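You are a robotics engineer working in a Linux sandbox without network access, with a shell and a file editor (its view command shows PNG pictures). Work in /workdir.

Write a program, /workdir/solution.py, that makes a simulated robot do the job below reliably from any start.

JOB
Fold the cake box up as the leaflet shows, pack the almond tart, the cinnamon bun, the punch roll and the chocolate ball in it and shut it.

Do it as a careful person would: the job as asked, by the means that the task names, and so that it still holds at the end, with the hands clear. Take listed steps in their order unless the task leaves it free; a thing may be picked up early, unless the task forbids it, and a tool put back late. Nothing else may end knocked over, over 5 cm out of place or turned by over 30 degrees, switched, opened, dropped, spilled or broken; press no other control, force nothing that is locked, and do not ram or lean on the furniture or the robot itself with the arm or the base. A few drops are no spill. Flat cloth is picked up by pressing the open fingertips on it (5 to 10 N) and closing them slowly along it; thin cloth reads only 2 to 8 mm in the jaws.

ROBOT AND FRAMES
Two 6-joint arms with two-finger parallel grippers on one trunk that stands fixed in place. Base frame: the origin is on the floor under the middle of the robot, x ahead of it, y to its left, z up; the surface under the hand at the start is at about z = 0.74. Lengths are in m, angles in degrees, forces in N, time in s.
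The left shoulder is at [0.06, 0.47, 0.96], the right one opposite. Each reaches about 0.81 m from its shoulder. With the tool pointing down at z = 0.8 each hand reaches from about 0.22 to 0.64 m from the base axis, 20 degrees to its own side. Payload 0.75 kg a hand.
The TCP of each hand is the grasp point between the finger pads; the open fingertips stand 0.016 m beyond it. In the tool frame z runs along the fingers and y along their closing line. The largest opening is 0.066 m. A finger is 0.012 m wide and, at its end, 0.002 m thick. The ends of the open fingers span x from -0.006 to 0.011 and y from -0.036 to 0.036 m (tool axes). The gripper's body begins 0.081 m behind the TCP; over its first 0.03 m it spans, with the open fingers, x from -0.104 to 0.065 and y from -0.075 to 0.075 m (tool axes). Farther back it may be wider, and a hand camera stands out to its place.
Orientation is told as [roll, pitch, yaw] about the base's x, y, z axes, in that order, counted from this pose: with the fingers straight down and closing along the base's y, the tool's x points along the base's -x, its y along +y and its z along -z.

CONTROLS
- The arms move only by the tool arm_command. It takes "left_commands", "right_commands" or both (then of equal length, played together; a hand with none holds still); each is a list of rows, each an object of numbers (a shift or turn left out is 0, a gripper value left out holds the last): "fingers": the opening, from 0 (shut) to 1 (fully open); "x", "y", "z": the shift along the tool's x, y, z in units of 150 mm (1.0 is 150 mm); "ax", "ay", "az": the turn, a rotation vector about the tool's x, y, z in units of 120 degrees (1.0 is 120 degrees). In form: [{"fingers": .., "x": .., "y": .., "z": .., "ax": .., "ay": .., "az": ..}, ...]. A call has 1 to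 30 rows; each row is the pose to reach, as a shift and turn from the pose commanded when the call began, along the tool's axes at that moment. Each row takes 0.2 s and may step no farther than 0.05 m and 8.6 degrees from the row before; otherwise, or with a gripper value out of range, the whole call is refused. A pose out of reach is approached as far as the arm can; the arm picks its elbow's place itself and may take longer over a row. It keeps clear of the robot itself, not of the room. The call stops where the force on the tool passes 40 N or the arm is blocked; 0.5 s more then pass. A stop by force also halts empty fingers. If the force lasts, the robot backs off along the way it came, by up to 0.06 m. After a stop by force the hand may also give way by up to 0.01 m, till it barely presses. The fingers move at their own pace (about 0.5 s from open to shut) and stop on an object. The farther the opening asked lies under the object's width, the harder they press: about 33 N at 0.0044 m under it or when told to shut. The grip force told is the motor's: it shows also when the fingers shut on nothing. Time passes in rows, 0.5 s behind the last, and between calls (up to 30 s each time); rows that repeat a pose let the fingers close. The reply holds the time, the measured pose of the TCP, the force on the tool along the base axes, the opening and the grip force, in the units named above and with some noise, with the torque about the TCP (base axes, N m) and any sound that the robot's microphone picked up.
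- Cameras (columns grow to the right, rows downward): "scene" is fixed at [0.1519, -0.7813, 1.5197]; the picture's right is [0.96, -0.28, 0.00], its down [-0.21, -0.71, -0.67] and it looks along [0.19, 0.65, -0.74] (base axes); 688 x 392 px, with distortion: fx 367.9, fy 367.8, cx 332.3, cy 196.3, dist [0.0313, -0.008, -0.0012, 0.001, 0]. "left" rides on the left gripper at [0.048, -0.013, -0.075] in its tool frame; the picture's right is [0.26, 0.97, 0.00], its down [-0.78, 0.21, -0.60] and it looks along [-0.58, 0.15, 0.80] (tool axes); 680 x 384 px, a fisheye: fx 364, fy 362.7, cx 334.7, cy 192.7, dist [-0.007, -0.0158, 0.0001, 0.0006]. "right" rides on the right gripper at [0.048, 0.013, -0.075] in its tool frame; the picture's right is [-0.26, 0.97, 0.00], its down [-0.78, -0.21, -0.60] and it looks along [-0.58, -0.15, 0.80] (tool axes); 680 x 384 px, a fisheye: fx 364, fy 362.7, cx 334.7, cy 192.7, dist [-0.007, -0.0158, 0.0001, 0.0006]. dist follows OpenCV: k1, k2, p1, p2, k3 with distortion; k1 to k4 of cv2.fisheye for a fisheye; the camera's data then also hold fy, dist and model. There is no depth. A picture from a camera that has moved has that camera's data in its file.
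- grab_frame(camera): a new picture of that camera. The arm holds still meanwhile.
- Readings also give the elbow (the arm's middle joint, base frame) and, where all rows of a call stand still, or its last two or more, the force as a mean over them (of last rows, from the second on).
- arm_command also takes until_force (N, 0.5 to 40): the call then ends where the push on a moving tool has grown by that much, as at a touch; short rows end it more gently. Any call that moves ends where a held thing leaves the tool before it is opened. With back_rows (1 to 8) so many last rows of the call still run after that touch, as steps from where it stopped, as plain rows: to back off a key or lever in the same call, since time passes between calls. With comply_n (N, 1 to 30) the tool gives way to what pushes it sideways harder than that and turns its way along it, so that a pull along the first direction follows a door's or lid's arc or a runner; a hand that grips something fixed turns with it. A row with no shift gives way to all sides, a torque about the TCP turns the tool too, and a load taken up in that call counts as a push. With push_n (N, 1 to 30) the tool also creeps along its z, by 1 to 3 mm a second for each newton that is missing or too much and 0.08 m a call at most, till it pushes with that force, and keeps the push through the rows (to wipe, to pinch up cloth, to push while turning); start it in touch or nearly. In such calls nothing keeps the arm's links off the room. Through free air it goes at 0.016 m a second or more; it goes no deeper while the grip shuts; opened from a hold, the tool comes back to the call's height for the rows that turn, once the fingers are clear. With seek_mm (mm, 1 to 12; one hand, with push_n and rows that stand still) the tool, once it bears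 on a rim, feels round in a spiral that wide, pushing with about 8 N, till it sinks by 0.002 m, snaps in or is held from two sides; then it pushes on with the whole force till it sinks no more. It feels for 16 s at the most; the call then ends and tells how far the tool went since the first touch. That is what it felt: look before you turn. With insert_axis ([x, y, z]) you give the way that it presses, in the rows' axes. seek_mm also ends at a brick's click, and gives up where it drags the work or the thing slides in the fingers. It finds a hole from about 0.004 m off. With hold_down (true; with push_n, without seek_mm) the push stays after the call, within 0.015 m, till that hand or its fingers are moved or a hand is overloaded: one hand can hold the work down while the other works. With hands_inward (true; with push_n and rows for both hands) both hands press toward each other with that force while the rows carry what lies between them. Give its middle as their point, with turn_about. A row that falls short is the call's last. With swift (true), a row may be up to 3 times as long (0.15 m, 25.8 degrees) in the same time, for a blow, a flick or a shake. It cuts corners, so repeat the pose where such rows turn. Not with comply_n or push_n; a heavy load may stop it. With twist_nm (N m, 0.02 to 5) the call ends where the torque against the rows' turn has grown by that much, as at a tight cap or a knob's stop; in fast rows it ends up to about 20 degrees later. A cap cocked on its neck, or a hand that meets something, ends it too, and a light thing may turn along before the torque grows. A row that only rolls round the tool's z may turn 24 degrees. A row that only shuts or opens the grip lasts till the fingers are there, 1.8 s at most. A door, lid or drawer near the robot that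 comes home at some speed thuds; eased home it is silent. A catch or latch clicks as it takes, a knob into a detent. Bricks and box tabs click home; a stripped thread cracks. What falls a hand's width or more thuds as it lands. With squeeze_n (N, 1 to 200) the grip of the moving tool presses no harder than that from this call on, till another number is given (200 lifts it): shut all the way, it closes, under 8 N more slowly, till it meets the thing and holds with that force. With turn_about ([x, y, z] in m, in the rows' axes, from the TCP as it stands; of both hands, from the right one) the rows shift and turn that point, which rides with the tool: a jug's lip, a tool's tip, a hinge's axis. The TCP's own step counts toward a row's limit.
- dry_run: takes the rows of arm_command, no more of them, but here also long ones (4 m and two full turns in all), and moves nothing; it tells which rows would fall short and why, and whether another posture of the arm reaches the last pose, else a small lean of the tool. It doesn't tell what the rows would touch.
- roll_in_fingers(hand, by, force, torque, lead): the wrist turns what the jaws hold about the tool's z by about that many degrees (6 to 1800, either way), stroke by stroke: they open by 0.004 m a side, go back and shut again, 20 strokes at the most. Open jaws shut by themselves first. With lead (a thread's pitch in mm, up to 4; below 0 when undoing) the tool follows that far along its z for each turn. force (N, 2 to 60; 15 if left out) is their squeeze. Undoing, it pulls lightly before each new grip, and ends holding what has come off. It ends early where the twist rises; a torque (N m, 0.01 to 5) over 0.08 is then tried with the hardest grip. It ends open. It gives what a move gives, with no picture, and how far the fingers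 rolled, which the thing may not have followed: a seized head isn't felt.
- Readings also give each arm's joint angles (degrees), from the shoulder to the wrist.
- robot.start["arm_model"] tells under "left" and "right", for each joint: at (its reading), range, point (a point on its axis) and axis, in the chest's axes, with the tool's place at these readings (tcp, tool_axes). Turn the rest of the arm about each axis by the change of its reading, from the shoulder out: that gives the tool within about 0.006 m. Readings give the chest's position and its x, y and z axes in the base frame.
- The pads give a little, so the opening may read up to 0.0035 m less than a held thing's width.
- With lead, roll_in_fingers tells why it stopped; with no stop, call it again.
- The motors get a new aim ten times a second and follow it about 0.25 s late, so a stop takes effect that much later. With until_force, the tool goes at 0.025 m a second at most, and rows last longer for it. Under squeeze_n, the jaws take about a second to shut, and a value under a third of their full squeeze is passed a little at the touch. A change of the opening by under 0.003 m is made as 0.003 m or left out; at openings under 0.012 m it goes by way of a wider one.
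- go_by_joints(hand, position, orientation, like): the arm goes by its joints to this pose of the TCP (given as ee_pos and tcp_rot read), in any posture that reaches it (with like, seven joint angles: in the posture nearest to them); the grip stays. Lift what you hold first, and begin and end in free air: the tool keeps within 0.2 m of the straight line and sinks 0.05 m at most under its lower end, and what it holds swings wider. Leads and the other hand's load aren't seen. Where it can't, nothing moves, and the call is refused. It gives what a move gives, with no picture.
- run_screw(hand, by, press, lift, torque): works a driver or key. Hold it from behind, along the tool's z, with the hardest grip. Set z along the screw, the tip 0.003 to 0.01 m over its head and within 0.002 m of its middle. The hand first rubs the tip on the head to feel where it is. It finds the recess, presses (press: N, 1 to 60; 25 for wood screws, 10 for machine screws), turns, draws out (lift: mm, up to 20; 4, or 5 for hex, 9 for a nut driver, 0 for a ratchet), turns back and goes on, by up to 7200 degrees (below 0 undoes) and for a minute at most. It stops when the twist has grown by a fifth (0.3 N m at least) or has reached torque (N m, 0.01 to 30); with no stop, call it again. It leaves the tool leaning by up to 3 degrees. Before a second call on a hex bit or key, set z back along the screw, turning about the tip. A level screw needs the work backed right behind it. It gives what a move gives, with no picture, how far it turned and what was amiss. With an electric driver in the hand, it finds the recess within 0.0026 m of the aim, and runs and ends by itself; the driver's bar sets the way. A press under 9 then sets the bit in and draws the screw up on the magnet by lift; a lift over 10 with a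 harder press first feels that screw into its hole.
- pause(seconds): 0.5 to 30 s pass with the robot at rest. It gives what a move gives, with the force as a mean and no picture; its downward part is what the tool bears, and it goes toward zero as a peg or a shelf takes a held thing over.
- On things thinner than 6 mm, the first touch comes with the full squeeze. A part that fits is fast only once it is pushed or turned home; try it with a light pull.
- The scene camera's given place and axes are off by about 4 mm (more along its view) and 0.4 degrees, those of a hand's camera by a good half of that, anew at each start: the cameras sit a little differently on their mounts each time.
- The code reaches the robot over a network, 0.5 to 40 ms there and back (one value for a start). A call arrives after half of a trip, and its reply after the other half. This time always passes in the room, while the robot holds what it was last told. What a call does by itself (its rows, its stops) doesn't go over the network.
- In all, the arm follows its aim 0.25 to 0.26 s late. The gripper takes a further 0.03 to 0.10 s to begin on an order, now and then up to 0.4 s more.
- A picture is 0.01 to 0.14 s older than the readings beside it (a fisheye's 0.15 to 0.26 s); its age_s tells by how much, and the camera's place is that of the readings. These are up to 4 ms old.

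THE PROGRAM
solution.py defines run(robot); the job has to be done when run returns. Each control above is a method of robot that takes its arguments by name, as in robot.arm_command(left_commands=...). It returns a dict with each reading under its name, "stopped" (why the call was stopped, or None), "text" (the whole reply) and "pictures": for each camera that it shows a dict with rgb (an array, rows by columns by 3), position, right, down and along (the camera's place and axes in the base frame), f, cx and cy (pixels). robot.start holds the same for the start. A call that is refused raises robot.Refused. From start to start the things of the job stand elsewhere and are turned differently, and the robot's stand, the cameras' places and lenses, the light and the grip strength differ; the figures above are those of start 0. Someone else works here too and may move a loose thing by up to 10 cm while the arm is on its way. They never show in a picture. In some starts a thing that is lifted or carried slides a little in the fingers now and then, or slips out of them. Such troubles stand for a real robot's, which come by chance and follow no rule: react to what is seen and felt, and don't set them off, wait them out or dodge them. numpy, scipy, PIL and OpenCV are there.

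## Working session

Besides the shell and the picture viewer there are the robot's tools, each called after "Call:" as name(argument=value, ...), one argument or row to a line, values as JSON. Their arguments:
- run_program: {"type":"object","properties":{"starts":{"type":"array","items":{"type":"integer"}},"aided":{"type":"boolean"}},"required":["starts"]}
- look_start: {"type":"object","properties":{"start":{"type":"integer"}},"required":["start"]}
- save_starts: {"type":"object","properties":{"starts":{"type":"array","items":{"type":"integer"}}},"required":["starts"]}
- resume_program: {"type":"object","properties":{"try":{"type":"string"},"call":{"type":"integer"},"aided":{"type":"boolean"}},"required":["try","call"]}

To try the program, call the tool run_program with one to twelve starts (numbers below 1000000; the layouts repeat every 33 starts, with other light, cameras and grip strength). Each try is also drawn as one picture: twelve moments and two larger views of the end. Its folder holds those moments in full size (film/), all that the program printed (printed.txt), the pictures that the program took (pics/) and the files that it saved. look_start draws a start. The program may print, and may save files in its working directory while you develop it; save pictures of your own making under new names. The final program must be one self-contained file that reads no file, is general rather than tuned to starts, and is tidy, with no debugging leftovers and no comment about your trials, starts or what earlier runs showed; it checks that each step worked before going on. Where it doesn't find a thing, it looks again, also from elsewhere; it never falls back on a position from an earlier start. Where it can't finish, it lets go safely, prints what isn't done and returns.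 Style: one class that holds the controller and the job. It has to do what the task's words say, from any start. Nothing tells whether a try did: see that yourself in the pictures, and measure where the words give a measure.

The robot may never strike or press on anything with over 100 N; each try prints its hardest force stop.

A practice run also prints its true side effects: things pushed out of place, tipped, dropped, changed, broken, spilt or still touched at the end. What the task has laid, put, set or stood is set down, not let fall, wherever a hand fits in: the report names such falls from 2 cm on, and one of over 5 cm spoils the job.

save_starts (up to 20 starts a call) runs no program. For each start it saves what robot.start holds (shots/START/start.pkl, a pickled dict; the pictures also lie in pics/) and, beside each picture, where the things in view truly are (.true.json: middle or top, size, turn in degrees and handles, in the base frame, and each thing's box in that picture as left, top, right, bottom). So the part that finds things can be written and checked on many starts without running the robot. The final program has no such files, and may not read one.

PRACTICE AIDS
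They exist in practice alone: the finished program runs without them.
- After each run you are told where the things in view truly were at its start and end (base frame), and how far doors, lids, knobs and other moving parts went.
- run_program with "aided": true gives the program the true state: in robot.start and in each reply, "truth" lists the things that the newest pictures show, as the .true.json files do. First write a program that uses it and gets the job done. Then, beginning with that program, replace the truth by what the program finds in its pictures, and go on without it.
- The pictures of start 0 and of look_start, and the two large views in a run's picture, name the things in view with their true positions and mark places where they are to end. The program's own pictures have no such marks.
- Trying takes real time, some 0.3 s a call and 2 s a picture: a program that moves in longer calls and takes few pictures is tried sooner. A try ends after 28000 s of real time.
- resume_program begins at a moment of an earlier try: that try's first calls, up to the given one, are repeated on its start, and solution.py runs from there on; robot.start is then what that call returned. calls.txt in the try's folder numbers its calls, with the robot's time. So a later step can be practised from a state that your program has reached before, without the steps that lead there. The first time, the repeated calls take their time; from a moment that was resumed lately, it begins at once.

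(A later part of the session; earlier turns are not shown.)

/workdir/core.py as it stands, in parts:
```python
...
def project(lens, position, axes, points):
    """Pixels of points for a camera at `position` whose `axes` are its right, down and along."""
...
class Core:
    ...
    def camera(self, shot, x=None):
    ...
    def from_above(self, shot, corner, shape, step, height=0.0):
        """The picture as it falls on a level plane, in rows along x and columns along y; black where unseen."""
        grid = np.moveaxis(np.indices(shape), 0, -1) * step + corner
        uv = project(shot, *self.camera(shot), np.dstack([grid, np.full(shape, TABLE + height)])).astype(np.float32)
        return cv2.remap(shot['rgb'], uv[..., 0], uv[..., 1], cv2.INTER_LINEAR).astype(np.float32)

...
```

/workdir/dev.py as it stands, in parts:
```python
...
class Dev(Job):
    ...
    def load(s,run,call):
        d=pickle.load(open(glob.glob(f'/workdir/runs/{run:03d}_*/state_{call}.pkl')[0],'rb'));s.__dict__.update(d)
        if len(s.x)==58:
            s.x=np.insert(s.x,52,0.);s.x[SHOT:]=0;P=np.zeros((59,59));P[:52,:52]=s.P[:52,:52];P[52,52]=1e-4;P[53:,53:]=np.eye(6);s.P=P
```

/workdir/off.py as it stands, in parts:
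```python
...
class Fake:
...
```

```bash
cd /workdir && sed -n 1,400p job.py
```

```text
from contextlib import suppress
from core import *

# For each flap that is lifted off the table: the creases it turns by, its width, and where along it to work.
FLAPS = {'side+': (['side+'], 52.1, 0), 'side-': (['side-'], 52.1, 0), 'inner': (['top', 'inner'], 53.0, 0),
         'wing+': (['wing+'], 44.0, -15), 'wing-': (['wing-'], 44.0, 15), 'flap': (['flap'], 45.4, 0)}
DEPTH = 15.0  # of a pinch over a panel's edge
# For each pastry: length, width, height and its place in the box.
PASTRIES = {'cinnamon bun': (54, 53, 26, (-29, 29)), 'almond tart': (59, 44, 24, (33, -33)),
            'punch roll': (68, 25, 25, (37, 37)), 'chocolate ball': (39, 38, 32, (-38, -38))}
SQUEEZE = 3.5
# Views of the blank that calibrate a hand: where along it to look, the tool's yaw and tilt, and its height.
CALIBRATION = {'right': ((60, 0, (0, 10), 200), (-60, -50, (15, 0), 130), (-60, 50, (-15, -10), 110),
                         (40, 100, (0, -20), 150), (120, -95, (0, 0), 120), (0, 0, (10, 25), 120)),
               'left': ((-100, -60, (0, 0), 200), (-140, 0, (-20, 0), 130), (-150, -130, (-10, -15), 120),
                        (-150, 50, (-25, 10), 140), (-160, -90, (0, 15), 110), (-130, -20, (-35, -10), 120))}


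def family(name):
    """A panel and all that hang on it."""
    return [name] + [m for n in NAMES if PANELS[n][0] == name for m in family(n)]


def settled(angle):
    """Where a crease springs back to from a fold by this angle."""
    return max(0.0, 0.57 * (angle - 11))


def arc(start, end, step):
    return np.linspace(start, end, int(abs(end - start) / step) + 2)[1:]


class Job(Core):
    # ---- the box's frame

    def at(self, point):
        R, t = panel_frames(self.x)['floor']
        return t - EZ + R @ np.array(point, float)

    def along(self, direction):
        return turn(EZ, self.x[BOX + 2]) @ np.array(direction, float)

    def angle(self, *creases):
        return sum(self.x[CREASE[name]] for name in creases)

    def grip(self, hand):
        return self.reading[hand + '_gripper_force']

    # ---- looking at the box

    def locate(self, shot, shift=5.0, yaw=2.0, guesses=({},), doubt=4.0):
        """Finds the box in a picture, starting from each guess of some creases' angles."""
        find_edges = self.box_edges(shot)
        self.loosen(shift, yaw)
        x, P, fits = self.x, self.P, []
        for guess in guesses:
            self.x, self.P = x.copy(), P.copy()
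            for name, angle in guess.items():
                self.expect(name, angle, doubt)
            prior = self.P.copy()
            free = [BOX, BOX + 1, BOX + 2] + [CREASE[name] for name in guess]
            if len(guesses) > 1:
                self.fit(shot, find_edges, 5, free)
            fits.append((self.merit, self.x, prior))
        self.scores = [float(f[0]) for f in fits]  # DEV
        _, best, self.P = max(fits, key=lambda fit: fit[0])
        self.x = np.r_[x[:BOX], best[BOX:SHOT], x[SHOT:]]
        share = self.fit(shot, find_edges)
        self.seen(shot, share, guesses[0])  # DEV
        if share < 0.7:
            self.x, self.P = x, P
        return share >= 0.7

    def overlook(self, hand, target, R, height):
        """Takes the hand to where its camera has a place in view, leaning it as far as is needed to reach there."""
        shoulder = SHOULDER[hand]
        for lean in range(0, 50, 3):
            axes = turn(unit(np.cross(target - shoulder, EZ)), lean) @ R
            p = np.r_[target[:2], TABLE] + axes @ [0.3, 0, -1] * height / -axes[2, 2]
            p[0] = max(p[0], 240)
            if np.linalg.norm(p - HAND * axes[:, 2] - shoulder) < 580:
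                with suppress(Stopped):
                    if abs(self.joints_for(hand, p, axes)[5]) < 170:
                        self.hover(hand, p, axes, height)
                        return True
                break
        return False

    def vantages(self, hand, target, R):
        """Takes the hand to one place after another from which its camera sees the target."""
        for height, spin in ((170, 0), (170, 90), (170, -90), (220, 40), (220, -40), (170, 180), (200, 135), (200, -135)):
            if self.overlook(hand, target, turn(EZ, spin) @ R, height):
                yield

    def inspect(self, target, R, shift=5.0, yaw=2.0, guesses=({},), doubt=4.0, hand='right'):
        """Finds the box in a picture of a place on it, or failing that from elsewhere."""
        for k, _ in enumerate(self.vantages(hand, target, R)):
            if self.locate(self.photo(hand), shift * (1 + k), yaw * (1 + k), guesses, doubt):
                return
        raise Trouble('the box is not found')

    def find_blank(self):
        """Finds the flat blank with the scene camera, or failing that with the right hand's."""
        for hand in HANDS:
            self.goal[hand] = self.joints(hand)
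        for attempt, camera in enumerate(('scene', 'scene', 'right', 'right', 'right')):
            if attempt == 1:
                self.park('left')
                self.park('right')
            if camera == 'right':
                self.overlook(camera, np.array([400, 200 * attempt - 800, TABLE]), DOWN, 300)
            shot = self.photo(camera)
            self.x[BOX:BOX + 3], share = self.spot_blank(shot)
            if share > 0.3 and self.locate(shot, 10, 2):
                return
        raise Trouble('the blank is not found')

    def calibrate(self, hand):
        """Learns where a hand and its camera truly are from pictures of its fingers and the blank."""
        shots = []
        for spot, yaw, tilt, height in CALIBRATION[hand] * 2:
            if len(shots) < 5 and self.overlook(hand, self.at([0, spot, 0]), turn([*tilt, 0]) @ turn(EZ, yaw) @ DOWN, height):
                shot = self.photo(hand)
                if len(shots) < 2:
                    self.fit_fingers(shot)
                if self.locate(shot, 0, 0):
                    shots.append(shot)
        if len(shots) < 4:
            raise Trouble(f'the {hand} camera does not see the blank')

    # ---- simple moves

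    def leaned(self, hand, p, R):
        """The pose, with the tool leaning toward the shoulder as far as is needed to reach it."""
        shoulder = SHOULDER[hand]
        for lean in range(0, 50, 3):
            axes = turn(unit(np.cross(p - shoulder, EZ)), lean) @ R
            if np.linalg.norm(p - HAND * axes[:, 2] - shoulder) < 588:
                return p, axes
        raise Trouble('a place is out of reach')

    def hover(self, hand, p, R, height=110.0):
        """Rises clear of the box and goes over a place."""
        p0, R0 = self.tool(hand, self.goal[hand])
        if p0[2] < TABLE + 105 or self.gap[hand] < 66:
            above = self.leaned(hand, np.r_[p0[:2], max(p0[2], TABLE + 110)], R0)
            self.move(hand, [(*above, None), (*above, 66)], speed=40)
        q = self.joints_for(hand, *self.leaned(hand, np.r_[p[:2], TABLE + height], R))
        if abs(q - self.goal[hand]).max() > 0.5:
            self.jump(hand, q)

    def park(self, hand):
        p0, R0 = self.tool(hand, self.goal.get(hand))
        if hand in self.goal and p0[2] < TABLE + 150:
            self.move(hand, [(*self.leaned(hand, np.r_[p0[:2], TABLE + 160], R0), None)])
        self.jump(hand, solve(hand, np.array([300, -400 * SIDE[hand], 1000.0]), DOWN))

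    def upright(self, hand, p, across):
        """Axes of a tool that points down and closes along a direction, with the wrist turned least."""
        choices = [np.c_[np.cross(s * across, -EZ), s * across, -EZ] for s in (1, -1)]
        joints = [self.joints_for(hand, p, R) for R in choices]
        if joints[0] is None:
            raise Trouble('a place is out of reach')
        return choices[int(abs(joints[1][5]) < abs(joints[0][5]))]

    def drag(self, place, tolerance=12.0):
        """Slides the flat blank to (x, y) with the right hand's open fingertips pressed on its floor."""
        hand = 'right'
        for _ in range(5):
            way = np.r_[place - self.x[BOX:BOX + 2], 0]
            if np.linalg.norm(way) < tolerance:
                return
            R = self.upright(hand, self.at([0, 0, 30]), self.along(EY))
            p = self.at([0, 0, 3.4]) - R @ TIP
            self.hover(hand, p, R)
            self.move(hand, [(p + 22 * EZ, R, 66), (p + 5 * EZ, R, 66)])
            self.move(hand, [(p, R, 66)], speed=3, press=16, wait=1)
            start = self.tool(hand)[0]
            self.move(hand, [(p + way + 5 * unit(way), R, 66)], speed=10, press=16, wait=1)
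            p = self.tool(hand)[0]
            self.move(hand, [(p + 6 * EZ, R, 66)], speed=4)
            self.x[BOX:BOX + 2] += (p - start)[:2]
            self.inspect(p, R, 8, 3)
        raise Trouble('the blank does not slide to its place')

    # ---- folding flaps that lie flat

    def crease(self, name):
        """The point on the table under a flap's crease where it is worked, and the way out over the flap."""
        creases, _, offset = FLAPS[name]
        parent, _, axis, _ = PANELS[creases[0]]
        R, t = panel_frames(self.x)[parent]
        point = np.mean([PANELS[c][1] for c in creases], 0) + offset * np.array(axis)
        return np.r_[(t + R @ [*point, 0])[:2], TABLE], unit(np.cross(EZ, R @ [*axis, 0]))

    def straddle(self, hand, origin, out, outer=False):
        """Poses with the fingers closing along `out`: the inner (or outer) fingertip at (u, z), rolled inward."""
        R0 = self.upright(hand, origin + 60 * EZ, out)
        side = np.sign(R0[:, 1] @ out) * (1 if outer else -1)

        def pose(u, z, roll, span, opening=None):
            rolled = turn(np.cross(out, EZ), roll) @ R0
            tip = origin + u * out + z * EZ
            return tip - rolled @ (TIP + [0, side * span / 2, 0]), rolled, span if opening is None else opening
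        return pose

    def stance(self, name):
        """Poses with one fingertip `inset` behind a flap's crease and the other beyond the flap."""
        pose = self.straddle('right', *self.crease(name))
        return lambda inset, z, *rest: pose(-inset, z + 3.4, *rest)

    def softness(self, hand):
        """How far a newton lifts the tool."""
        q = self.goal[hand]
        return chain(hand, q + servo_error(hand, q, 1)[0] - servo_error(hand, q)[0])[0][2] - chain(hand, q)[0][2]

    def bear_down(self, hand, pose, force):
        """Comes down onto a pose and presses there until the arm reads this force."""
        self.move(hand, [pose], speed=3, press=0.8 * force, wait=1)
        for _ in range(3):
            missing = force - self.reading[hand + '_contact_force'][2]
            if abs(missing) < 2.5:
                break
            self.move(hand, [pose], press=min(self.press[hand] + 1.2 * missing, 55), steady=True, wait=1)

    def push(self, hand, pose, force, tolerance=1.5):
        """Goes to a pose against a springy load of about this force, pressing more or less until it is there."""
        self.move(hand, [pose], speed=6, spin=4, jaws=4, press=force, wait=1)
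        for _ in range(3):
            high = self.tool(hand)[0][2] - pose[0][2]
            if abs(high) < tolerance or self.press[hand] > force + 12:
                return
            self.move(hand, [pose], press=self.press[hand] + np.clip(high / self.softness(hand), -5, 5), steady=True, wait=1)

    def set_tips(self, pose, inset, span, force, drop):
        """Sets the inner fingertip on the card and the outer one `drop` lower; returns the roll for that."""
        asked = 0.7 * drop
        roll = -np.degrees(asked / span)
        self.move('right', [pose(inset, 25, roll, span), pose(inset, 4, roll, span)])
        self.trim('right')
        self.bear_down('right', pose(inset, 0, roll, span), force)
        for _ in range(3):
            tilt = self.tool('right')[1][2, 1] * np.sign(pose(inset, 0, -10, span)[1][2, 1])
            missing = drop - tilt * self.opening('right')
            if missing < 0.25 or asked > drop + 0.6:
                break
            asked += missing + 0.1
            roll = -np.degrees(asked / span)
            self.pressed(pose(inset, 0, roll, span), wait=1)
        return roll

    def pressed(self, pose, force=None, **options):
        """Moves the right hand on while it presses, easing or adding to the press toward a force."""
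        missing = 0 if force is None else np.clip(force - self.reading['right_contact_force'][2], -14, 3)
        self.move('right', [pose], press=self.press['right'] + missing, steady=True, **options)

    def take_off(self, hand, opening):
        """Eases the press, opens the fingers about the lower one and draws them away along their length."""
        for _ in range(3):
            p, R = self.tool(hand)
            p = p + 3 * EZ + R[:, 1] * np.clip(R[2, 1] / 0.4, -1, 1) * max(opening - self.opening(hand), 0) / 2
            with suppress(Stopped):
                away = self.leaned(hand, p + 25 * EZ - 50 * R[:, 2], R)
                return self.move(hand, [(p, R, opening), (p, R, opening), (*away, opening)])
        raise Trouble('a hand is stuck')

    def straighten(self, hand):
        """Opens the fingers and turns the hand upright, both about the lower fingertip, and then lifts it."""
        for _ in range(3):
            p, R = self.tool(hand)
            low = -np.clip(R[2, 1] / 0.15, -1, 1)
            tip = p + R @ (TIP + [0, low * self.opening(hand) / 2, 0]) + 4 * EZ
            upright = turn(0.8 * np.degrees(np.cross(R[:, 2], -EZ))) @ R
            poses = [(tip + rise * EZ - axes @ (TIP + [0, low * 33, 0]), axes, 66)
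                     for rise, axes in ((0, R), (0, R), (3, upright), (60, upright))]
            with suppress(Stopped):
                return self.move(hand, poses[:3] + [(*self.leaned(hand, *poses[3][:2]), 66)])
        raise Trouble('a hand is stuck')

    def follow_tips(self, name):
        """Takes the crease to lie just beyond the inner fingertip, which drags the blank a little."""
        p, R = self.tool('right')
        crease, out = self.crease(name)
        tip = min((p + R @ (TIP + [0, s * self.opening('right') / 2, 0]) - crease) @ out for s in (1, -1))
        self.x[BOX:BOX + 2] += np.clip(tip + 6, -8, 8) * out[:2]

    def roll_up(self, pose, inset, span, squeeze):
        """Rolls the hand about its inner fingertip, so that the outer one lifts the edge that it bears on."""
        for roll, force in ((14, 24), (26, 23), (36, 22), (45, 22)):
            if roll > 20 and self.grip('right') < 5:
                squeeze -= 3.1
            self.pressed(pose(inset, 0, roll, span - roll / 15, squeeze), force, spin=4)
            self.note('rolled', name=self.doing)  # DEV

    def roll_back(self, pose, inset):
        self.pressed(pose(inset, 0, 44, self.opening('right') + 5), 12, jaws=8)
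        self.pressed(pose(inset, 0, 40, 66), jaws=7)
        self.pressed(pose(inset, 0, 12, 66), 10)

    def prise(self, name, attempt):
        """Lifts a flat flap: its edge is squeezed toward a fingertip behind the crease, and the hand rolls."""
        width, inset = FLAPS[name][1], 7.5
        self.hover('right', *self.stance(name)(inset, 0, 0, 55)[:2], 70)
        self.locate(self.photo('right'), 1, 0.3)
        pose = self.stance(name)
        roll = self.set_tips(pose, inset, width + inset + 4, 27, (1.6, 2.0, 1.2)[attempt % 3])
        self.note('down', name=name)  # DEV
        span, squeeze = width + inset - 1.5, width + inset - 3.5
        for _ in range(3):
            self.pressed(pose(inset, 0, roll, span, squeeze), wait=1)
            self.note('squeeze', name=name)  # DEV
            if self.grip('right') > 6:
                break
            squeeze -= 3.1
        self.roll_up(pose, inset, span, squeeze)
        self.roll_back(pose, inset)

    def lever(self, name):
        """Folds a flap whose edge stands off the table: closes on it as far as it gives way, then rolls."""
        creases, width, _ = FLAPS[name]
        pose, inset, angle = self.stance(name), 5 + 4 * len(creases), self.angle(*creases)
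        self.hover('right', *pose(inset, 0, 0, 55)[:2])
        span = width * np.cos(np.radians(angle)) + inset
        self.set_tips(pose, inset, min(66, span + 6), 24, 0)
        self.note('down', name=name)  # DEV
        span += 1
        while span > 0.66 * width + inset and self.grip('right') < 5:
            span -= 3.2
            self.pressed(pose(inset, 0, 0, span + 0.5, span), wait=1)
            self.note('closed', name=name)  # DEV
        if self.grip('right') >= 5:
            self.roll_up(pose, inset, self.opening('right'), span)
            return self.roll_back(pose, inset)
        self.pressed(pose(inset, 0, 0, inset + 3), jaws=3.5, wait=1)
        self.note('slid', name=name)  # DEV
        # The lid's flap is folded no farther than it has to be, since its spring holds the lid shut.
        for roll, force in ((16, 22), (3, 19)) if name == 'flap' else ((22, 22), (45, 19), (3, 19)):
            self.pressed(pose(inset, 0, roll, inset + 3 - roll / 15), force)
            self.note('rolled', name=name)  # DEV
        self.pressed(pose(inset, 0, 0, 45), jaws=10)

    def lift_flap(self, name):
        creases, width, _ = FLAPS[name]
        self.doing = name  # DEV
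        angles, failed = [self.angle(*creases)], 0
        for _ in range(10):
            guesses = [{crease: angle / len(creases) for crease in creases} for angle in angles]
            self.inspect(*self.stance(name)(7, 0, 0, 55)[:2], guesses=guesses, doubt=6 / len(creases))
            angle, angles = self.angle(*creases), range(0, 73, 12)
            if angle > (43 if name == 'flap' else 52):
                return
            with suppress(Stopped):
                if angle < 9:
                    failed += 1
                    self.prise(name, failed - 1)
                else:
                    self.lever(name)
            self.follow_tips(name)
            self.straighten('right')
        raise Trouble(f'the {name} does not come up')

    # ---- folding flaps that stand

    def held(self, hand, name, spot, toward, end, offset=0.0, signs=(1, -1)):
        """Poses of a hand that pinches a panel at a spot, with its fingers along `toward`.

        Their share runs from 0, the box as it is, to 1, with the entries of the state that `end` gives as (from, to).
        """
        x, z = self.x.copy(), np.r_[toward, 0.0]

        def grasp(sign):
            def pose(share, back=0.0, opening=0.0, lift=0.0, lag=0.0):
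                for i, (first, last) in end.items():
                    x[i] = first + share * (last - first)
                R, t = panel_frames(x)[name]
                # With lag the hand turns back about the outer fingertip, and opens to leave the edge room.
                axes = R @ turn([*PANELS[name][2], 0], -lag) @ np.c_[np.cross(sign * EZ, z), sign * EZ, z]
                gap = lag and 4 + 23 * np.sin(np.radians(lag))
                tip = t + R @ (np.r_[spot, -1 if lag else offset] - back * z) + lift * EZ
                return tip - axes @ (TIP - [0, sign * gap / 2, 0]), axes, opening + gap
            return pose

        def twist(pose):
            joints = [self.joints_for(hand, *pose(share)[:2]) for share in np.linspace(0, 1, 8)]
            return np.inf if any(q is None for q in joints) else abs(np.unwrap([q[5] for q in joints], period=360)).max()
        best = min(map(grasp, signs), key=twist)
        if twist(best) > 172:
            raise Trouble('a place is out of reach')
        return best

    def pinch(self, hand, pose, gap):
        self.hover(hand, *pose(0, 60)[:2])
        self.move(hand, [pose(0, 40, gap), pose(0, 0, gap)])
        self.trim(hand, 1.5, 2)
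        self.move(hand, [pose(0)], wait=2, squeeze_n=200)
        self.note('pinched', hand)  # DEV
        if not 0.35 < self.opening(hand) < 9:
            raise Stopped('the fingers have not got the card')

    def bend(self, name, spot, toward, start, most, gap, deepest=None, tilt=0.0):
```

```bash
cd /workdir && sed -n 400,700p job.py; cat dev.py off.py mont.py solution.py
```

```text
    def bend(self, name, spot, toward, start, most, gap, deepest=None, tilt=0.0):
        """Pinches a standing panel and turns it past upright, so that it springs back to about upright.

        Where the table stops the hand, the outer fingertip alone presses the panel on to `deepest`.
        A tilt presses the box's far edge on the table, which keeps the box from turning along.
        Returns whether the fingers had the panel.
        """
        turned = self.held('right', name, spot, toward, {CREASE[name]: (start, most)})
        corner, tilted, press, done = self.at([*PANELS[name][1], 0]), turn(self.along(EX), tilt), 0 if tilt else 3, False

        def pose(angle, **options):
            p, R, opening = turned((angle - start) / (most - start), **options)
            return corner + tilted @ (p - corner) + 0.5 * abs(tilt) * EZ, tilted @ R, opening
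        with suppress(Stopped):
            self.pinch('right', turned, gap)
            self.move('right', [pose(angle) for angle in [start, *arc(start, most, 6.2)]], spin=7, press=press)
            self.note('bent')  # DEV
            if deepest:
                slack = [pose(most + 4, lag=12), pose(most + 14, lag=35), pose(deepest - 7, lag=deepest - 108)]
                self.move('right', slack[:1], press=12, jaws=3.1)
                self.note('slack')  # DEV
                self.move('right', slack[1:], speed=6, spin=5, press=12, jaws=3.1)
                self.note('lagged')  # DEV
                self.push('right', pose(deepest, lag=deepest - 100), 12)
                self.note(f'flat {self.press["right"]:.0f}')  # DEV
                self.move('right', slack[::-1], speed=6, spin=5, press=10, jaws=3.1)
                self.move('right', [pose(most - 3)], press=press, wait=1)
                self.note('again')  # DEV
            rest = settled(deepest or most)
            self.move('right', [*map(pose, arc(most - 3, rest, 6.2)), turned((rest - start) / (most - start))], spin=7, press=press)
            done = True
        self.take_off('right', 24)
        return done

    def fold_wall(self, name, deepest=160, least=82):
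        """Folds a side, a wing or the lid's flap up from flat."""
        _, point, axis, _ = PANELS[name]
        out = np.array([-axis[1], axis[0]])
        spot = point + FLAPS[name][2] * np.array(axis) + (FLAPS[name][1] - DEPTH) * out
        self.lift_flap(name)
        for attempt in range(4):
            self.bend(name, spot, -out, max(self.angle(name), 77), 135, 44, deepest + 3 * attempt)
            guesses = [{name: angle, **dict.fromkeys(family(name)[1:], ears)} for angle, ears in ((87, -25), (72, 0))]
            self.inspect(*self.stance(name)(7, 0, 0, 55)[:2], guesses=guesses, doubt=8)
            if self.angle(name) > least:
                return
        raise Trouble(f'the {name} does not stay up')

    def fold_ear(self, name):
        """Turns an ear or heel of a standing side inward."""
        sx, sy = np.sign(PANELS[name][1])
        angles, bent = (-35, -10), False
        for _ in range(5):
            p = self.at([75 * sx, 90 * sy, 0])
            R = self.upright('right', p + 100 * EZ, self.along([0.8 * sy, 0.6 * sx, 0]))
            self.inspect(p, R, 8, 4, [{name: angle} for angle in angles], 10)
            if bent and self.angle(name) > 66:
                return
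            start = max(self.angle(name), -15)
            bent = self.bend(name, (119.5 * sx, 120 * sy), (-sx, 0), start, 162, 50, tilt=3 * sy)
            angles = (80, 60, 35) if bent else (80, 55, 25, -10, -35)
        raise Trouble(f'the {name} does not stay in')

    def carry(self, place, name='side-'):
        """Takes the box to (x, y, yaw): the right hand by a standing side, or the left by the locked front."""
        origin = self.x[BOX:BOX + 3].copy()
        place = np.r_[place[:2], origin[2] + wrap(place[2] - origin[2])]
        end = {BOX + i: (origin[i], place[i]) for i in range(3)}
        if name == 'front':
            hand, pose = 'left', self.held('left', name, (0, -124), (0, 1), end, offset=2.3)
        else:
            s, stands = np.sign(PANELS[name][1][0]), np.clip(self.angle(name), 82, 89)
            hand, pose = 'right', self.held('right', name, (119 * s, 0), (-s, 0), {**end, CREASE[name]: (stands, stands)})
        with suppress(Stopped):
            self.pinch(hand, pose, 30)
            self.move(hand, [pose(share, lift=3) for share in np.linspace(0, 1, 4)] + [pose(1)], speed=15, spin=4, wait=1)
            self.x[BOX:BOX + 3] = place
            self.note('carried', hand)  # DEV
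        self.take_off(hand, 24)
        if hand == 'left':
            self.park(hand)
        self.survey()

    def survey(self, **options):
        p = self.at([0, 70, 0])
        self.inspect(p, self.upright('right', p + 100 * EZ, self.along(EY)), **options)

    # ---- the front wall

    def hold_floor(self, hand, lean):
        """Presses the box's floor with one hand, which leans to its own side to leave room for the other."""
        s = SIDE[hand]
        R = turn(self.along(EX), -s * lean) @ np.c_[self.along(-s * EY), self.along(-s * EX), -EZ]
        p = self.at([0, 22 * s, 5]) - R @ TIP
        self.hover(hand, p, R, 130)
        self.move(hand, [(p + 20 * EZ, R, 66), (p + 5 * EZ, R, 66)])
        self.bear_down(hand, (p, R, 66), 20)

    def raise_front(self):
        """Lifts the front wall by the inner wall, which leaves both of them standing off the table."""
        fold = self.angle('top', 'inner')
        end = {CREASE['front']: (self.angle('front'), 80), CREASE['top']: (fold / 2, 6), CREASE['inner']: (fold / 2, 6)}
        pose = self.held('left', 'inner', (0, -176), (0, 1), end)
        self.pinch('left', pose, 36)
        self.move('left', [pose(share) for share in arc(0, 1, 0.1)], wait=1)
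        self.note('raised', 'left')  # DEV
        self.move('left', [pose(share) for share in arc(1, 0.5, 0.1)])
        self.take_off('left', 30)
        self.note('off', 'left')  # DEV

    def roll_front(self):
        """One fingertip rolls the inner wall over the ears and down, while the other backs the front wall."""
        origin, out, x = self.at([0, -87.1, 0]), self.along(-EY), self.x.copy()
        straddle = self.straddle('left', origin, out)

        def pose(front, fold, depth, back=0.0, shut=False):
            x[[CREASE['front'], CREASE['top'], CREASE['inner']]] = front, fold / 2, fold / 2
            R, t = panel_frames(x)['inner']
            tip = t + R @ [0, -143.9 - depth, -1 - back] - origin
            lean = min(48, 180 - front - fold / 2)
            slope, wall = np.radians([lean, front])
            span = ((tip[2] - 1) * np.cos(wall) - tip @ out * np.sin(wall) + 2.5) / np.sin(wall + slope)
            span = max(span, 36) if front < 70 else span
            return straddle(tip @ out, tip[2], -lean, span, 0 if shut else span)
        start = self.angle('front'), self.angle('top', 'inner'), 21
        self.hover('left', *pose(*start, 25)[:2], 130)
        self.move('left', [pose(*start, 25)])
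        for step in (start, (60, 60, 22), (80, 66, 23), (88, 76, 24), (89, 100, 26), (89, 125, 28), (89, 150, 28), (89, 165, 23), (90, 178, 17)):
            self.push('left', pose(*step), 0 if step[1] > 160 or step[1] < 70 else 3)
            self.note(f'sleeve {step[1]:.0f} press {self.press["left"]:.0f}', 'left')  # DEV
        self.move('left', [pose(90, 180, 15, shut=True)], wait=2, squeeze_n=18)
        self.note('shut', 'left')  # DEV
        for depth, force in ((17, 12), (19, 20), (21, 26), (23, 30)):
            self.move('left', [pose(90, 180, depth, shut=True)], wait=1, press=force)
            self.note('down', 'left')  # DEV
        self.take_off('left', 30)
        self.note('off', 'left')  # DEV

    # ---- the lid

    def raise_lid(self):
        """Lifts the lid by a wing until the back wall is upright, and lets it sink back to where it stays."""
        self.hold_floor('left', 28)
        self.note('held', 'left')  # DEV
        end = {CREASE['back']: (self.angle('back'), 92)}
        pose = self.held('right', 'wing-', (-109, 232), unit([1, -1]), end, signs=(-1,))
        self.pinch('right', pose, 30)
        for half in (arc(0, 0.5, 0.07), arc(0.5, 1, 0.07)):
            self.move('right', [pose(share) for share in half], wait=1)
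            self.note('raised')  # DEV
        self.move('right', [pose(share) for share in arc(1, 0.5, 0.07)], wait=1)
        self.note('lowered')  # DEV
        self.take_off('right', 30)
        self.take_off('left', 66)
        self.note('off')  # DEV

    def lid_point(self, wall, lid, flap, name, y):
        """Where (Y, Z) in the box's frame the outer face of the lid or its flap lies at these angles."""
        x = np.zeros(SIZE)
        x[[CREASE['back'], CREASE['lid'], CREASE['flap']]] = wall, lid, flap
        R, t = panel_frames(x)[name]
        return (t + R @ [0, y, -1])[1:] - [0, TABLE]

    def lower_lid(self):
        """One right fingertip gets under the lid's end, pushes the lid over and holds it down by its middle."""
        straddle = self.straddle('right', self.at([0, 0, 0]), self.along(EY), outer=True)

        def push(wall, lid, reach=21, lean=0, span=66):
            if wall + lid >= 90:
                return straddle(*self.lid_point(wall, lid, 0, 'lid', 307 - reach), -lean, span)
            lean = np.clip(0.7 * (70 - wall - lid), 0, 35)
            return straddle(*(self.lid_point(wall, lid, 0, 'lid', 307) - (reach + lean / 4) * turn(EZ, lean)[1::-1, 0]), -lean, span)
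        wall, lid = self.angle('back'), self.angle('lid')
        p, R, _ = push(wall, lid)
        p = p + 12 * unit(self.along(EY) - R[:, 2] * (R[:, 2] @ self.along(EY)))
        self.hover('right', p - 90 * R[:, 2], R, p[2] - TABLE + 90)
        self.move('right', [(p, R, 66)])
        self.note('forked')  # DEV
        self.move('right', [push(angle, lid) for angle in arc(wall, 90, 6)], speed=15, wait=1)
        self.note('upright')  # DEV
        # The other finger passes over the flap's edge before the hand slides back along the lid.
        self.move('right', [push(90, angle, 20, angle) for angle in arc(max(lid, 0), 45, 5)], speed=12, wait=1)
        self.note('45')  # DEV
        self.move('right', [push(90, 45 + 21 * share, 20 + 64 * share, 45, 66 - 50 * share ** 2)
                            for share in arc(0, 1, 0.1)], speed=10, jaws=8, wait=1)
        self.note('66')  # DEV

    def tuck_lid(self):
        """The left hand forks the lid's end and tucks the flap in, while the right one backs the box."""
        flap, origin, back = self.angle('flap'), self.at([0, 0, 0]), self.along(EY)
        fork, stop = self.straddle('left', origin, back, outer=True), self.straddle('right', origin, back)

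        def press(lid, reach, lean, span=66):
            return fork(*self.lid_point(88, lid, 0, 'lid', 307 - reach), lean, span)

        def tuck(lid, fold, reach, touch):
            tip = self.lid_point(88, lid, fold, 'lid', 307 - reach)
            across = tip - self.lid_point(88, lid, fold, 'flap', 307 + touch)
            return fork(*tip, np.degrees(np.arctan2(across[1], across[0])), np.linalg.norm(across))
        p, R, _ = press(64, 20, 12)
        self.hover('left', p - 30 * back, R, 180)
        self.move('left', [(p + 10 * EZ, R, 66), press(71, 20, 12)], speed=12, wait=1)
        self.note('taken', 'left')  # DEV
        p, R = self.tool('right')
        self.move('right', [(p + 15 * EZ, R, 16), stop(105, 75, -45, 16), stop(105, 38, -45, 16)])
        self.move('right', [stop(89, 38, -45, 16)], speed=6, wait=1)
        self.trim('right', 1.5, 2)
        self.note('backed')  # DEV
        for share in arc(0, 1, 0.26):
            self.move('left', [tuck(72, flap + share * (102 - flap), 20 + 15 * share, 34 - 11 * share)], speed=4, spin=4, jaws=3.1, wait=1)
            self.note('tucking', 'left')  # DEV
        self.trim('left')
        self.note('tucked', 'left')  # DEV
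        self.move('left', [tuck(79, 100, 35, 22)], speed=3, wait=1)
        self.note('entered', 'left')  # DEV
        self.move('left', [press(81, 33, 14)], speed=4, spin=4, jaws=7, wait=1)
        self.note('freed', 'left')  # DEV
        for lid, force in ((87, 2), (91, 4)):
            self.move('left', [press(lid, 31, 5)], speed=5, spin=4, press=force, wait=1)
            self.note(f'home {lid}', 'left')  # DEV
        self.take_off('left', 66)
        self.note('off', 'left')  # DEV
        self.move('right', [stop(105, 45, -45, 16), stop(130, 120, -45, 16)])
        self.note('off')  # DEV

    # ---- the pastries

    def room(self, point, but):
        """How far a point lies from the nearest pastry other than one."""
        return min([np.linalg.norm(point[:2] - place[:2]) - PASTRIES[name][0] / 2
                    for name, place in self.places.items() if name != but], default=200)

    def grasps(self, hand, name):
        """The ways to grip a pastry across its width, as (cost, TCP, axes, opening)."""
        length, width, height = PASTRIES[name][:3]
        centre, gap = np.r_[self.places[name][:2], TABLE + height / 2], min(66, width + 22)
        is_round = length < width + 5
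        for spin in range(0, 360, 20) if is_round else (70, 90, 110, 250, 270, 290):
            across = turn(EZ, self.places[name][2] + spin) @ EX
            with suppress(Trouble):
                R = self.leaned(hand, centre + 35 * EZ, np.c_[np.cross(across, -EZ), across, -EZ])[1]
                depth = (height / 2 - 4 - gap / 2 * abs(R[2, 1])) / -R[2, 2]
                p = centre - R @ (TIP - depth * EZ)
                room = min(self.room(centre + s * (gap / 2 + 9) * across, name) for s in (1, -1))
                twist = abs(self.joints_for(hand, p, R)[5])
                cost = 80 * abs(R[2, 1]) + 4 * max(20 - room, 0) + (0 if is_round else abs(spin % 180 - 90)) \
                    + 0.05 * twist + 100 * (twist > 165) + 100 * (R[2, 0] > 0.6)
                yield cost, p, R, gap

    def take(self, hand, name, p, R, gap):
        self.hover(hand, p + 90 * R[:, 2] / R[2, 2], R)
        self.move(hand, [(p - 40 * R[:, 2], R, gap), (p - 6 * R[:, 2], R, gap), (p, R, gap)], wait=1)
        self.trim(hand, 2, 1)
        for wait in (7, 3, 3):
            self.move(hand, [(p, R, 0)], steady=True, wait=wait, squeeze_n=SQUEEZE)
            self.note('gripped', hand)  # DEV
            if self.grip(hand) > 0.6 * SQUEEZE:
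                break
        if abs(self.opening(hand) - PASTRIES[name][1] + 3) > 10:
            raise Stopped(f'the fingers have not got the {name}')

    def put(self, hand, name, way):
        """Carries the pastry in the hand along (TCP, axes) poses and lets go of it at the last."""
        self.move(hand, [(*pose, 0) for pose in way[:-1]], again=0)
        self.note('over', hand)  # DEV
        self.move(hand, [(*way[-1], 0)], speed=5, wait=1, again=0)
        self.note('set', hand)  # DEV
        p, R = way[-1]
        gap = min(66, max(self.opening(hand), PASTRIES[name][1]) + 8)
        self.move(hand, [(p, R, gap)], steady=True, wait=2)
        self.move(hand, [(p - 30 * R[:, 2], R, gap), (*self.leaned(hand, p - 30 * R[:, 2] + 60 * EZ, R), gap)], squeeze_n=200)

    def shift(self, hand, name, spot):
        """Moves a pastry to another spot on the table."""
        _, p, R, gap = min(self.grasps(hand, name), key=lambda grasp: grasp[0])
        end = p + np.r_[spot - self.places[name][:2], 1]
        self.take(hand, name, p, R, gap)
        self.put(hand, name, [(p + 38 * EZ, R), (end + 38 * EZ, R), (end + 8 * EZ, R), (end, R)])
        self.places[name][:2] = spot

    def pack(self, name):
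        """Sets a pastry into its corner of the box, with the fingers closing along the diagonal."""
        corner = np.array([*PASTRIES[name][3], 0])
        centre, spot, plans = np.r_[self.places[name][:2], TABLE], self.at(corner), []
        for cost, p, R, gap in self.grasps('left', name):
            for across in (self.along(corner), self.along(-corner)):
                spin = wrap(np.degrees(np.arctan2(across[1], across[0]) - np.arctan2(R[1, 1], R[0, 1])))
                end, axes = spot + turn(EZ, spin) @ (p - centre) + 3 * EZ, turn(EZ, spin) @ R
                first, last = self.joints_for('left', p, R), self.joints_for('left', end + 62 * EZ, axes)
                if last is not None and abs(last[5]) < 165 and abs(last[5] - first[5]) < 170:
                    plans.append((cost + 0.1 * abs(spin), p, R, gap, end, axes))
        if not plans:
            raise Trouble('the box is out of reach')
        _, p, R, gap, end, axes = min(plans, key=lambda plan: plan[0])
        # The pastry stays low until it nears the box's wall.
        middle = self.at([0, 0, 0])
        near = p + max(0, 1 - 170 / np.linalg.norm((p - middle)[:2])) * np.r_[(middle - p)[:2], 0]
        self.take('left', name, p, R, gap)
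        self.put('left', name, [(p + 38 * EZ, R), (near + 38 * EZ, R), (near + 66 * EZ, R), (near + 66 * EZ, R), (end + 63 * EZ, axes),
                                (end + 8 * EZ, axes), (end, axes)])
        self.places[name][:2] = spot[:2]
from job import *
import pickle,os,glob,time
np.set_printoptions(precision=1,suppress=True,linewidth=220)
TN={'front':'front wall','top':'wall top','inner':'inner wall','back':'back wall','lid':'lid','flap':'lid flap','side+':'right side','side-':'left side','ear+':'right front ear','ear-':'left front ear','heel+':'right back ear','heel-':'left back ear','wing+':'right lid wing','wing-':'left lid wing'}
class Dev(Job):
    def T(s): return {t['name']:t for t in getattr(s,'reply',s.reading).get('truth',[])}
    def true_angles(s):
        T=s.T();return {k:T['cake box '+v]['now'] for k,v in TN.items() if 'cake box '+v in T}
    def true_x(s):
        T=s.T();x=s.x.copy()
        for k,v in s.true_angles().items(): x[CREASE[k]]=v
        F=panel_frames(np.r_[np.zeros(BOX+3),x[BOX+3:]]);a=[];b=[]
        PV={'side+':(83.5,0),'side-':(-83.5,0),'front':(0,-87.1),'back':(0,87.1),'lid':(0,139.3),'top':(0,-139.2),'flap':(0,307)}
        for k,v in PV.items():
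            t=T.get('cake box '+TN[k])
            if k in('lid','flap') and 'cake box back wall' not in T and abs(x[CREASE['flap']])>5: continue
            if t: R,o=F[k];a.append((R@[*v,0]+o)[:2]);b.append(1000*np.array(t['pivot'][:2]))
        if 'cake box' in T: a.append([0,0]);b.append(1000*np.array(T['cake box']['centre'][:2]))
        if len(a)<2: return x
        a=np.array(a)@[1,1j];b=np.array(b)@[1,1j]
        r=((b-b.mean())*np.conj(a-a.mean())).sum();r/=abs(r);o=b.mean()-r*a.mean()
        x[BOX:BOX+3]=[o.real,o.imag,x[BOX+2]+wrap(np.degrees(np.angle(r))-x[BOX+2])];return x
    def watch(s,tag=''):
        s.photo('scene');s.note('watch '+tag)
    def true_places(s):
        if not hasattr(s,'places'): s.places={}
        for n,t in s.T().items():
            if n in PASTRIES: s.places[n]=np.array([t['centre'][0]*1000,t['centre'][1]*1000,t['yaw']])
    def track(s): s.x=s.true_x()
    def note(s,tag,hand='right',name=None):
        x=s.true_x();p,Rt=s.tool(hand);op=s.opening(hand);r=s.reading;a=s.true_angles();F=np.array(r[hand+'_contact_force'])
        tips=[p+Rt@(TIP+[0,k*op/2,0]) for k in (1,-1)];extra=[l for l in r['text'].split('\n') if not l.startswith(('left','right','chest','time','stop'))]
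        if name in FLAPS:
            cr=FLAPS[name][0];parent,_,ax,_=PANELS[cr[0]];R,t=panel_frames(x)[parent];c=t+R@[*np.mean([PANELS[k][1] for k in cr],0),0];u=unit(np.cross(EZ,R@[*ax,0.]))
            tips=sorted([(round(float((v-c)@u),1),round(float(v[2]-TABLE),1)) for v in tips])
            print(f'[{s.calls}] {name} {tag}: in {tips[0]} out {tips[1]} op {op:.1f} g {s.grip(hand)} F {F@u:.0f},{F[2]:.0f} |',*[a.get(n) for n in (['front']+cr if name=='inner' else cr)],*extra)
        else:
            R,t=panel_frames(x)['floor'];b=s.T().get('cake box',{})
            print(f'[{s.calls}] {tag}: tips',*[(v-t)@R+EZ for v in tips],f'op {op:.1f} g {s.grip(hand)} F',np.round(F@R),'| box',x[BOX:BOX+3],b.get('tilt',''),' '.join(f'{k} {v:.0f}' for k,v in a.items() if (k in name if name else abs(v)>2 and k not in getattr(s,'quiet',()))),*extra)
    def seen(s,shot,share,creases=()):
        x=s.true_x();a=s.true_angles()
        print(f'[{s.calls}] see {shot["name"]} {share:.2f} box',s.x[BOX:BOX+3],'err',(s.x-x)[BOX:BOX+3],{k:(round(s.angle(k)),round(a.get(k,-99))) for k in CREASE if k in creases or abs(s.angle(k)-a.get(k,s.angle(k)))>3},s.scores if len(getattr(s,'scores',[]))>1 else '')
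        s.draw(shot)
    def draw(s,shot,tag=''):
        im=(255*(shot['rgb'][...,::-1]/255.)**0.8).astype(np.uint8);im=cv2.resize(im,None,fx=2,fy=2,interpolation=cv2.INTER_CUBIC)
        here,n,off,found=s.debug
        for u,v,o,f in zip(here,n,off,found):
            cv2.circle(im,tuple(np.int32(u*2+.5)),3,(0,200,0) if f and abs(o)<1.5 else (0,0,255) if f else (255,0,0),-1)
        cv2.putText(im,str(s.calls),(5,40),0,1.4,(0,255,0),3)
        cv2.imwrite(f'fit_{s.calls:04d}{tag}.jpg',im)
    def photo(s,name):
        shot=super().photo(name);pickle.dump((shot,s.x.copy(),s.P.copy(),s.true_x(),s.T()),open(f'shot_{s.calls:04d}.pkl','wb'));return shot
    def save(s,tag=''):
        d={k:v for k,v in s.__dict__.items() if k not in('robot',)};pickle.dump(d,open(f'state_{s.calls}.pkl','wb'));print('checkpoint',tag,s.calls,'t',s.reading['time'])
    def load(s,run,call):
        d=pickle.load(open(glob.glob(f'/workdir/runs/{run:03d}_*/state_{call}.pkl')[0],'rb'));s.__dict__.update(d)
        if len(s.x)==58:
            s.x=np.insert(s.x,52,0.);s.x[SHOT:]=0;P=np.zeros((59,59));P[:52,:52]=s.P[:52,:52];P[52,52]=1e-4;P[53:,53:]=np.eye(6);s.P=P
from dev import *
class Fake:
    start={}
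def loadshot(run,call):
    shot,x,P,xt,T=pickle.load(open(glob.glob(f'/workdir/runs/{run:03d}_*/shot_{call:04d}.pkl')[0],'rb'))
    s=Dev(Fake());s.x=x.copy();s.P=P.copy();s.calls=call;s.reply={'truth':list(T.values())};return s,shot,xt
import cv2,glob,sys,numpy as np,os
def mont(ims,cols,out,scale=1):
    ims=[cv2.resize(i,None,fx=scale,fy=scale,interpolation=cv2.INTER_AREA if scale<1 else cv2.INTER_CUBIC) for i in ims]
    H=max(i.shape[0] for i in ims);W=max(i.shape[1] for i in ims)
    ims=[cv2.copyMakeBorder(i,0,H-i.shape[0],0,W-i.shape[1],0) for i in ims]
    while len(ims)%cols: ims.append(ims[0]*0)
    cv2.imwrite(out,np.vstack([np.hstack(ims[i:i+cols]) for i in range(0,len(ims),cols)]))
if __name__=='__main__':
    # mont.py RUN pattern|fit cols scale [slice]
    run=glob.glob(f'runs/{int(sys.argv[1]):03d}_*')[0]; pat=sys.argv[2] if len(sys.argv)>2 else ''
    f=sorted(glob.glob(f'{run}/fit_*.jpg')) if pat=='fit' else [x for x in sorted(glob.glob(f'{run}/pics/*{pat}*.png'),key=lambda x:int(os.path.basename(x).split('_')[0])) if '/000_' not in x]
    if len(sys.argv)>5: f=eval('f['+sys.argv[5]+']') if ':' in sys.argv[5] else [x for x in f if any(int(k)==int(os.path.basename(x).replace('fit_','')[:4].split('_')[0]) for k in sys.argv[5].split(','))]
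    ims=[]
    for x in f:
        i=cv2.imread(x)
        if pat!='fit': i=(255*(i/255.)**0.75).astype(np.uint8); cv2.putText(i,os.path.basename(x)[:-4],(5,20),0,0.7,(0,255,0),2)
        ims.append(i)
    mont(ims,int(sys.argv[3]) if len(sys.argv)>3 else 3,'v/a.png',float(sys.argv[4]) if len(sys.argv)>4 else 1)
import sys;sys.path.insert(0,'/workdir')
from dev import *
def run(robot):
    s=Dev(robot);t0=time.time()
    try:
        s.find_blank();s.true_places()
        s.calibrate('right');print(s.x[15:30]);s.park('right')
        s.calibrate('left');print(s.x[:15])
        for y in (60,290):
            s.overlook('left',np.array([370,y,TABLE]),turn(EY,12)@DOWN,300);s.photo('left');s.true_places()
        s.photo('scene');s.true_places()
        for n in s.places:
            for _ in s.vantages('left',np.r_[s.places[n][:2],TABLE],turn(EZ,-30)@DOWN): break
            s.photo('left')
        s.save();print('real',time.time()-t0)
    except Trouble as e: print('TROUBLE',e)
```

```bash
cd /workdir && python3 - <<'E'
import re
s=open('dev.py').read()
s=s.replace("class Dev(Job):","import builtins\ndef print(*a,**k):\n    with open('log.txt','a') as f: builtins.print(*a,**k,file=f)\nsay=builtins.print\nclass Dev(Job):")
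open('dev.py','w').write(s)
s=open('off.py').read()
s+="print=say\n"
open('off.py','w').write(s)
E
cat t8.py | head -40; ls runs/061_start31/ | head -50; ls shots | wc -l
```

```text
from off import *
from mont import mont
import sys
def start(k):
    r=pickle.load(open(f'shots/{k}/start.pkl','rb'));f=Fake();f.start=r;s=Dev(f);return s,dict(r['pictures']['scene'],name='scene')
def plan_view(s,shot,x0=100,x1=800,y0=-750,y1=550,step=2.5,z=0):
    X,Y=np.meshgrid(np.arange(x1,x0,-step),np.arange(y1,y0,-step),indexing='ij')
    uv=project(shot,*s.camera(shot),np.stack([X,Y,0*X+TABLE+z],-1)).astype(np.float32)
    return cv2.remap(shot['rgb'],uv[...,0],uv[...,1],cv2.INTER_LINEAR)
if __name__=='__main__':
    ims=[]
    for k in eval(sys.argv[1]):
        s,shot=start(k);im=plan_view(s,shot)[...,::-1].copy();cv2.putText(im,str(k),(4,24),0,.9,(0,255,0),2);ims.append(im)
    mont(ims,3,'v/a.png')
calls.txt
film
film.png
fit_0001.jpg
fit_0004.jpg
fit_0007.jpg
fit_0010.jpg
fit_0013.jpg
fit_0016.jpg
fit_0021.jpg
fit_0024.jpg
fit_0027.jpg
fit_0030.jpg
fit_0033.jpg
pics
printed.txt
shot_0001.pkl
shot_0004.pkl
shot_0007.pkl
shot_0010.pkl
shot_0013.pkl
shot_0016.pkl
shot_0021.pkl
shot_0024.pkl
shot_0027.pkl
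shot_0030.pkl
shot_0033.pkl
shot_0036.pkl
shot_0039.pkl
shot_0040.pkl
shot_0043.pkl
shot_0046.pkl
shot_0049.pkl
shot_0052.pkl
solution.py
state_52.pkl
33
```

```bash
cd /workdir && cat > t11.py <<'E'
from t8 import *
def shots(k):
    fs=sorted(glob.glob(f'runs/061_start{k}/shot_*.pkl'));out=[]
    for f in fs:
        shot,x,P,xt,T=pickle.load(open(f,'rb'));s=Dev(Fake());s.x=x.copy();s.P=P.copy();out.append((s,shot,T))
    return out
if __name__=='__main__':
    rows=[]
    for k in (31,14,10,23,4,27):
        L=shots(k);tr={}
        for s,shot,T in L: tr.update({n:t for n,t in T.items() if n in PASTRIES})
        row=[]
        for n in PASTRIES:
            c=1000*np.array(tr[n]['centre'][:2])
            best=min(L[-4:],key=lambda a:np.linalg.norm(project(a[1],*a[0].camera(a[1]),np.r_[c,TABLE][None])[0]-[340,170]))
            for s,shot,T in (best,L[-5]):
                v=s.from_above(shot,c-60,(120,120),1,15)
                row.append(v[::-1,::-1,::-1].astype(np.uint8))
        rows.append(np.hstack(row))
    im=np.vstack(rows);cv2.imwrite('v/a.png',cv2.resize(im,None,fx=1.4,fy=1.4))
E
python3 t11.py
```

```text
(no output)
```

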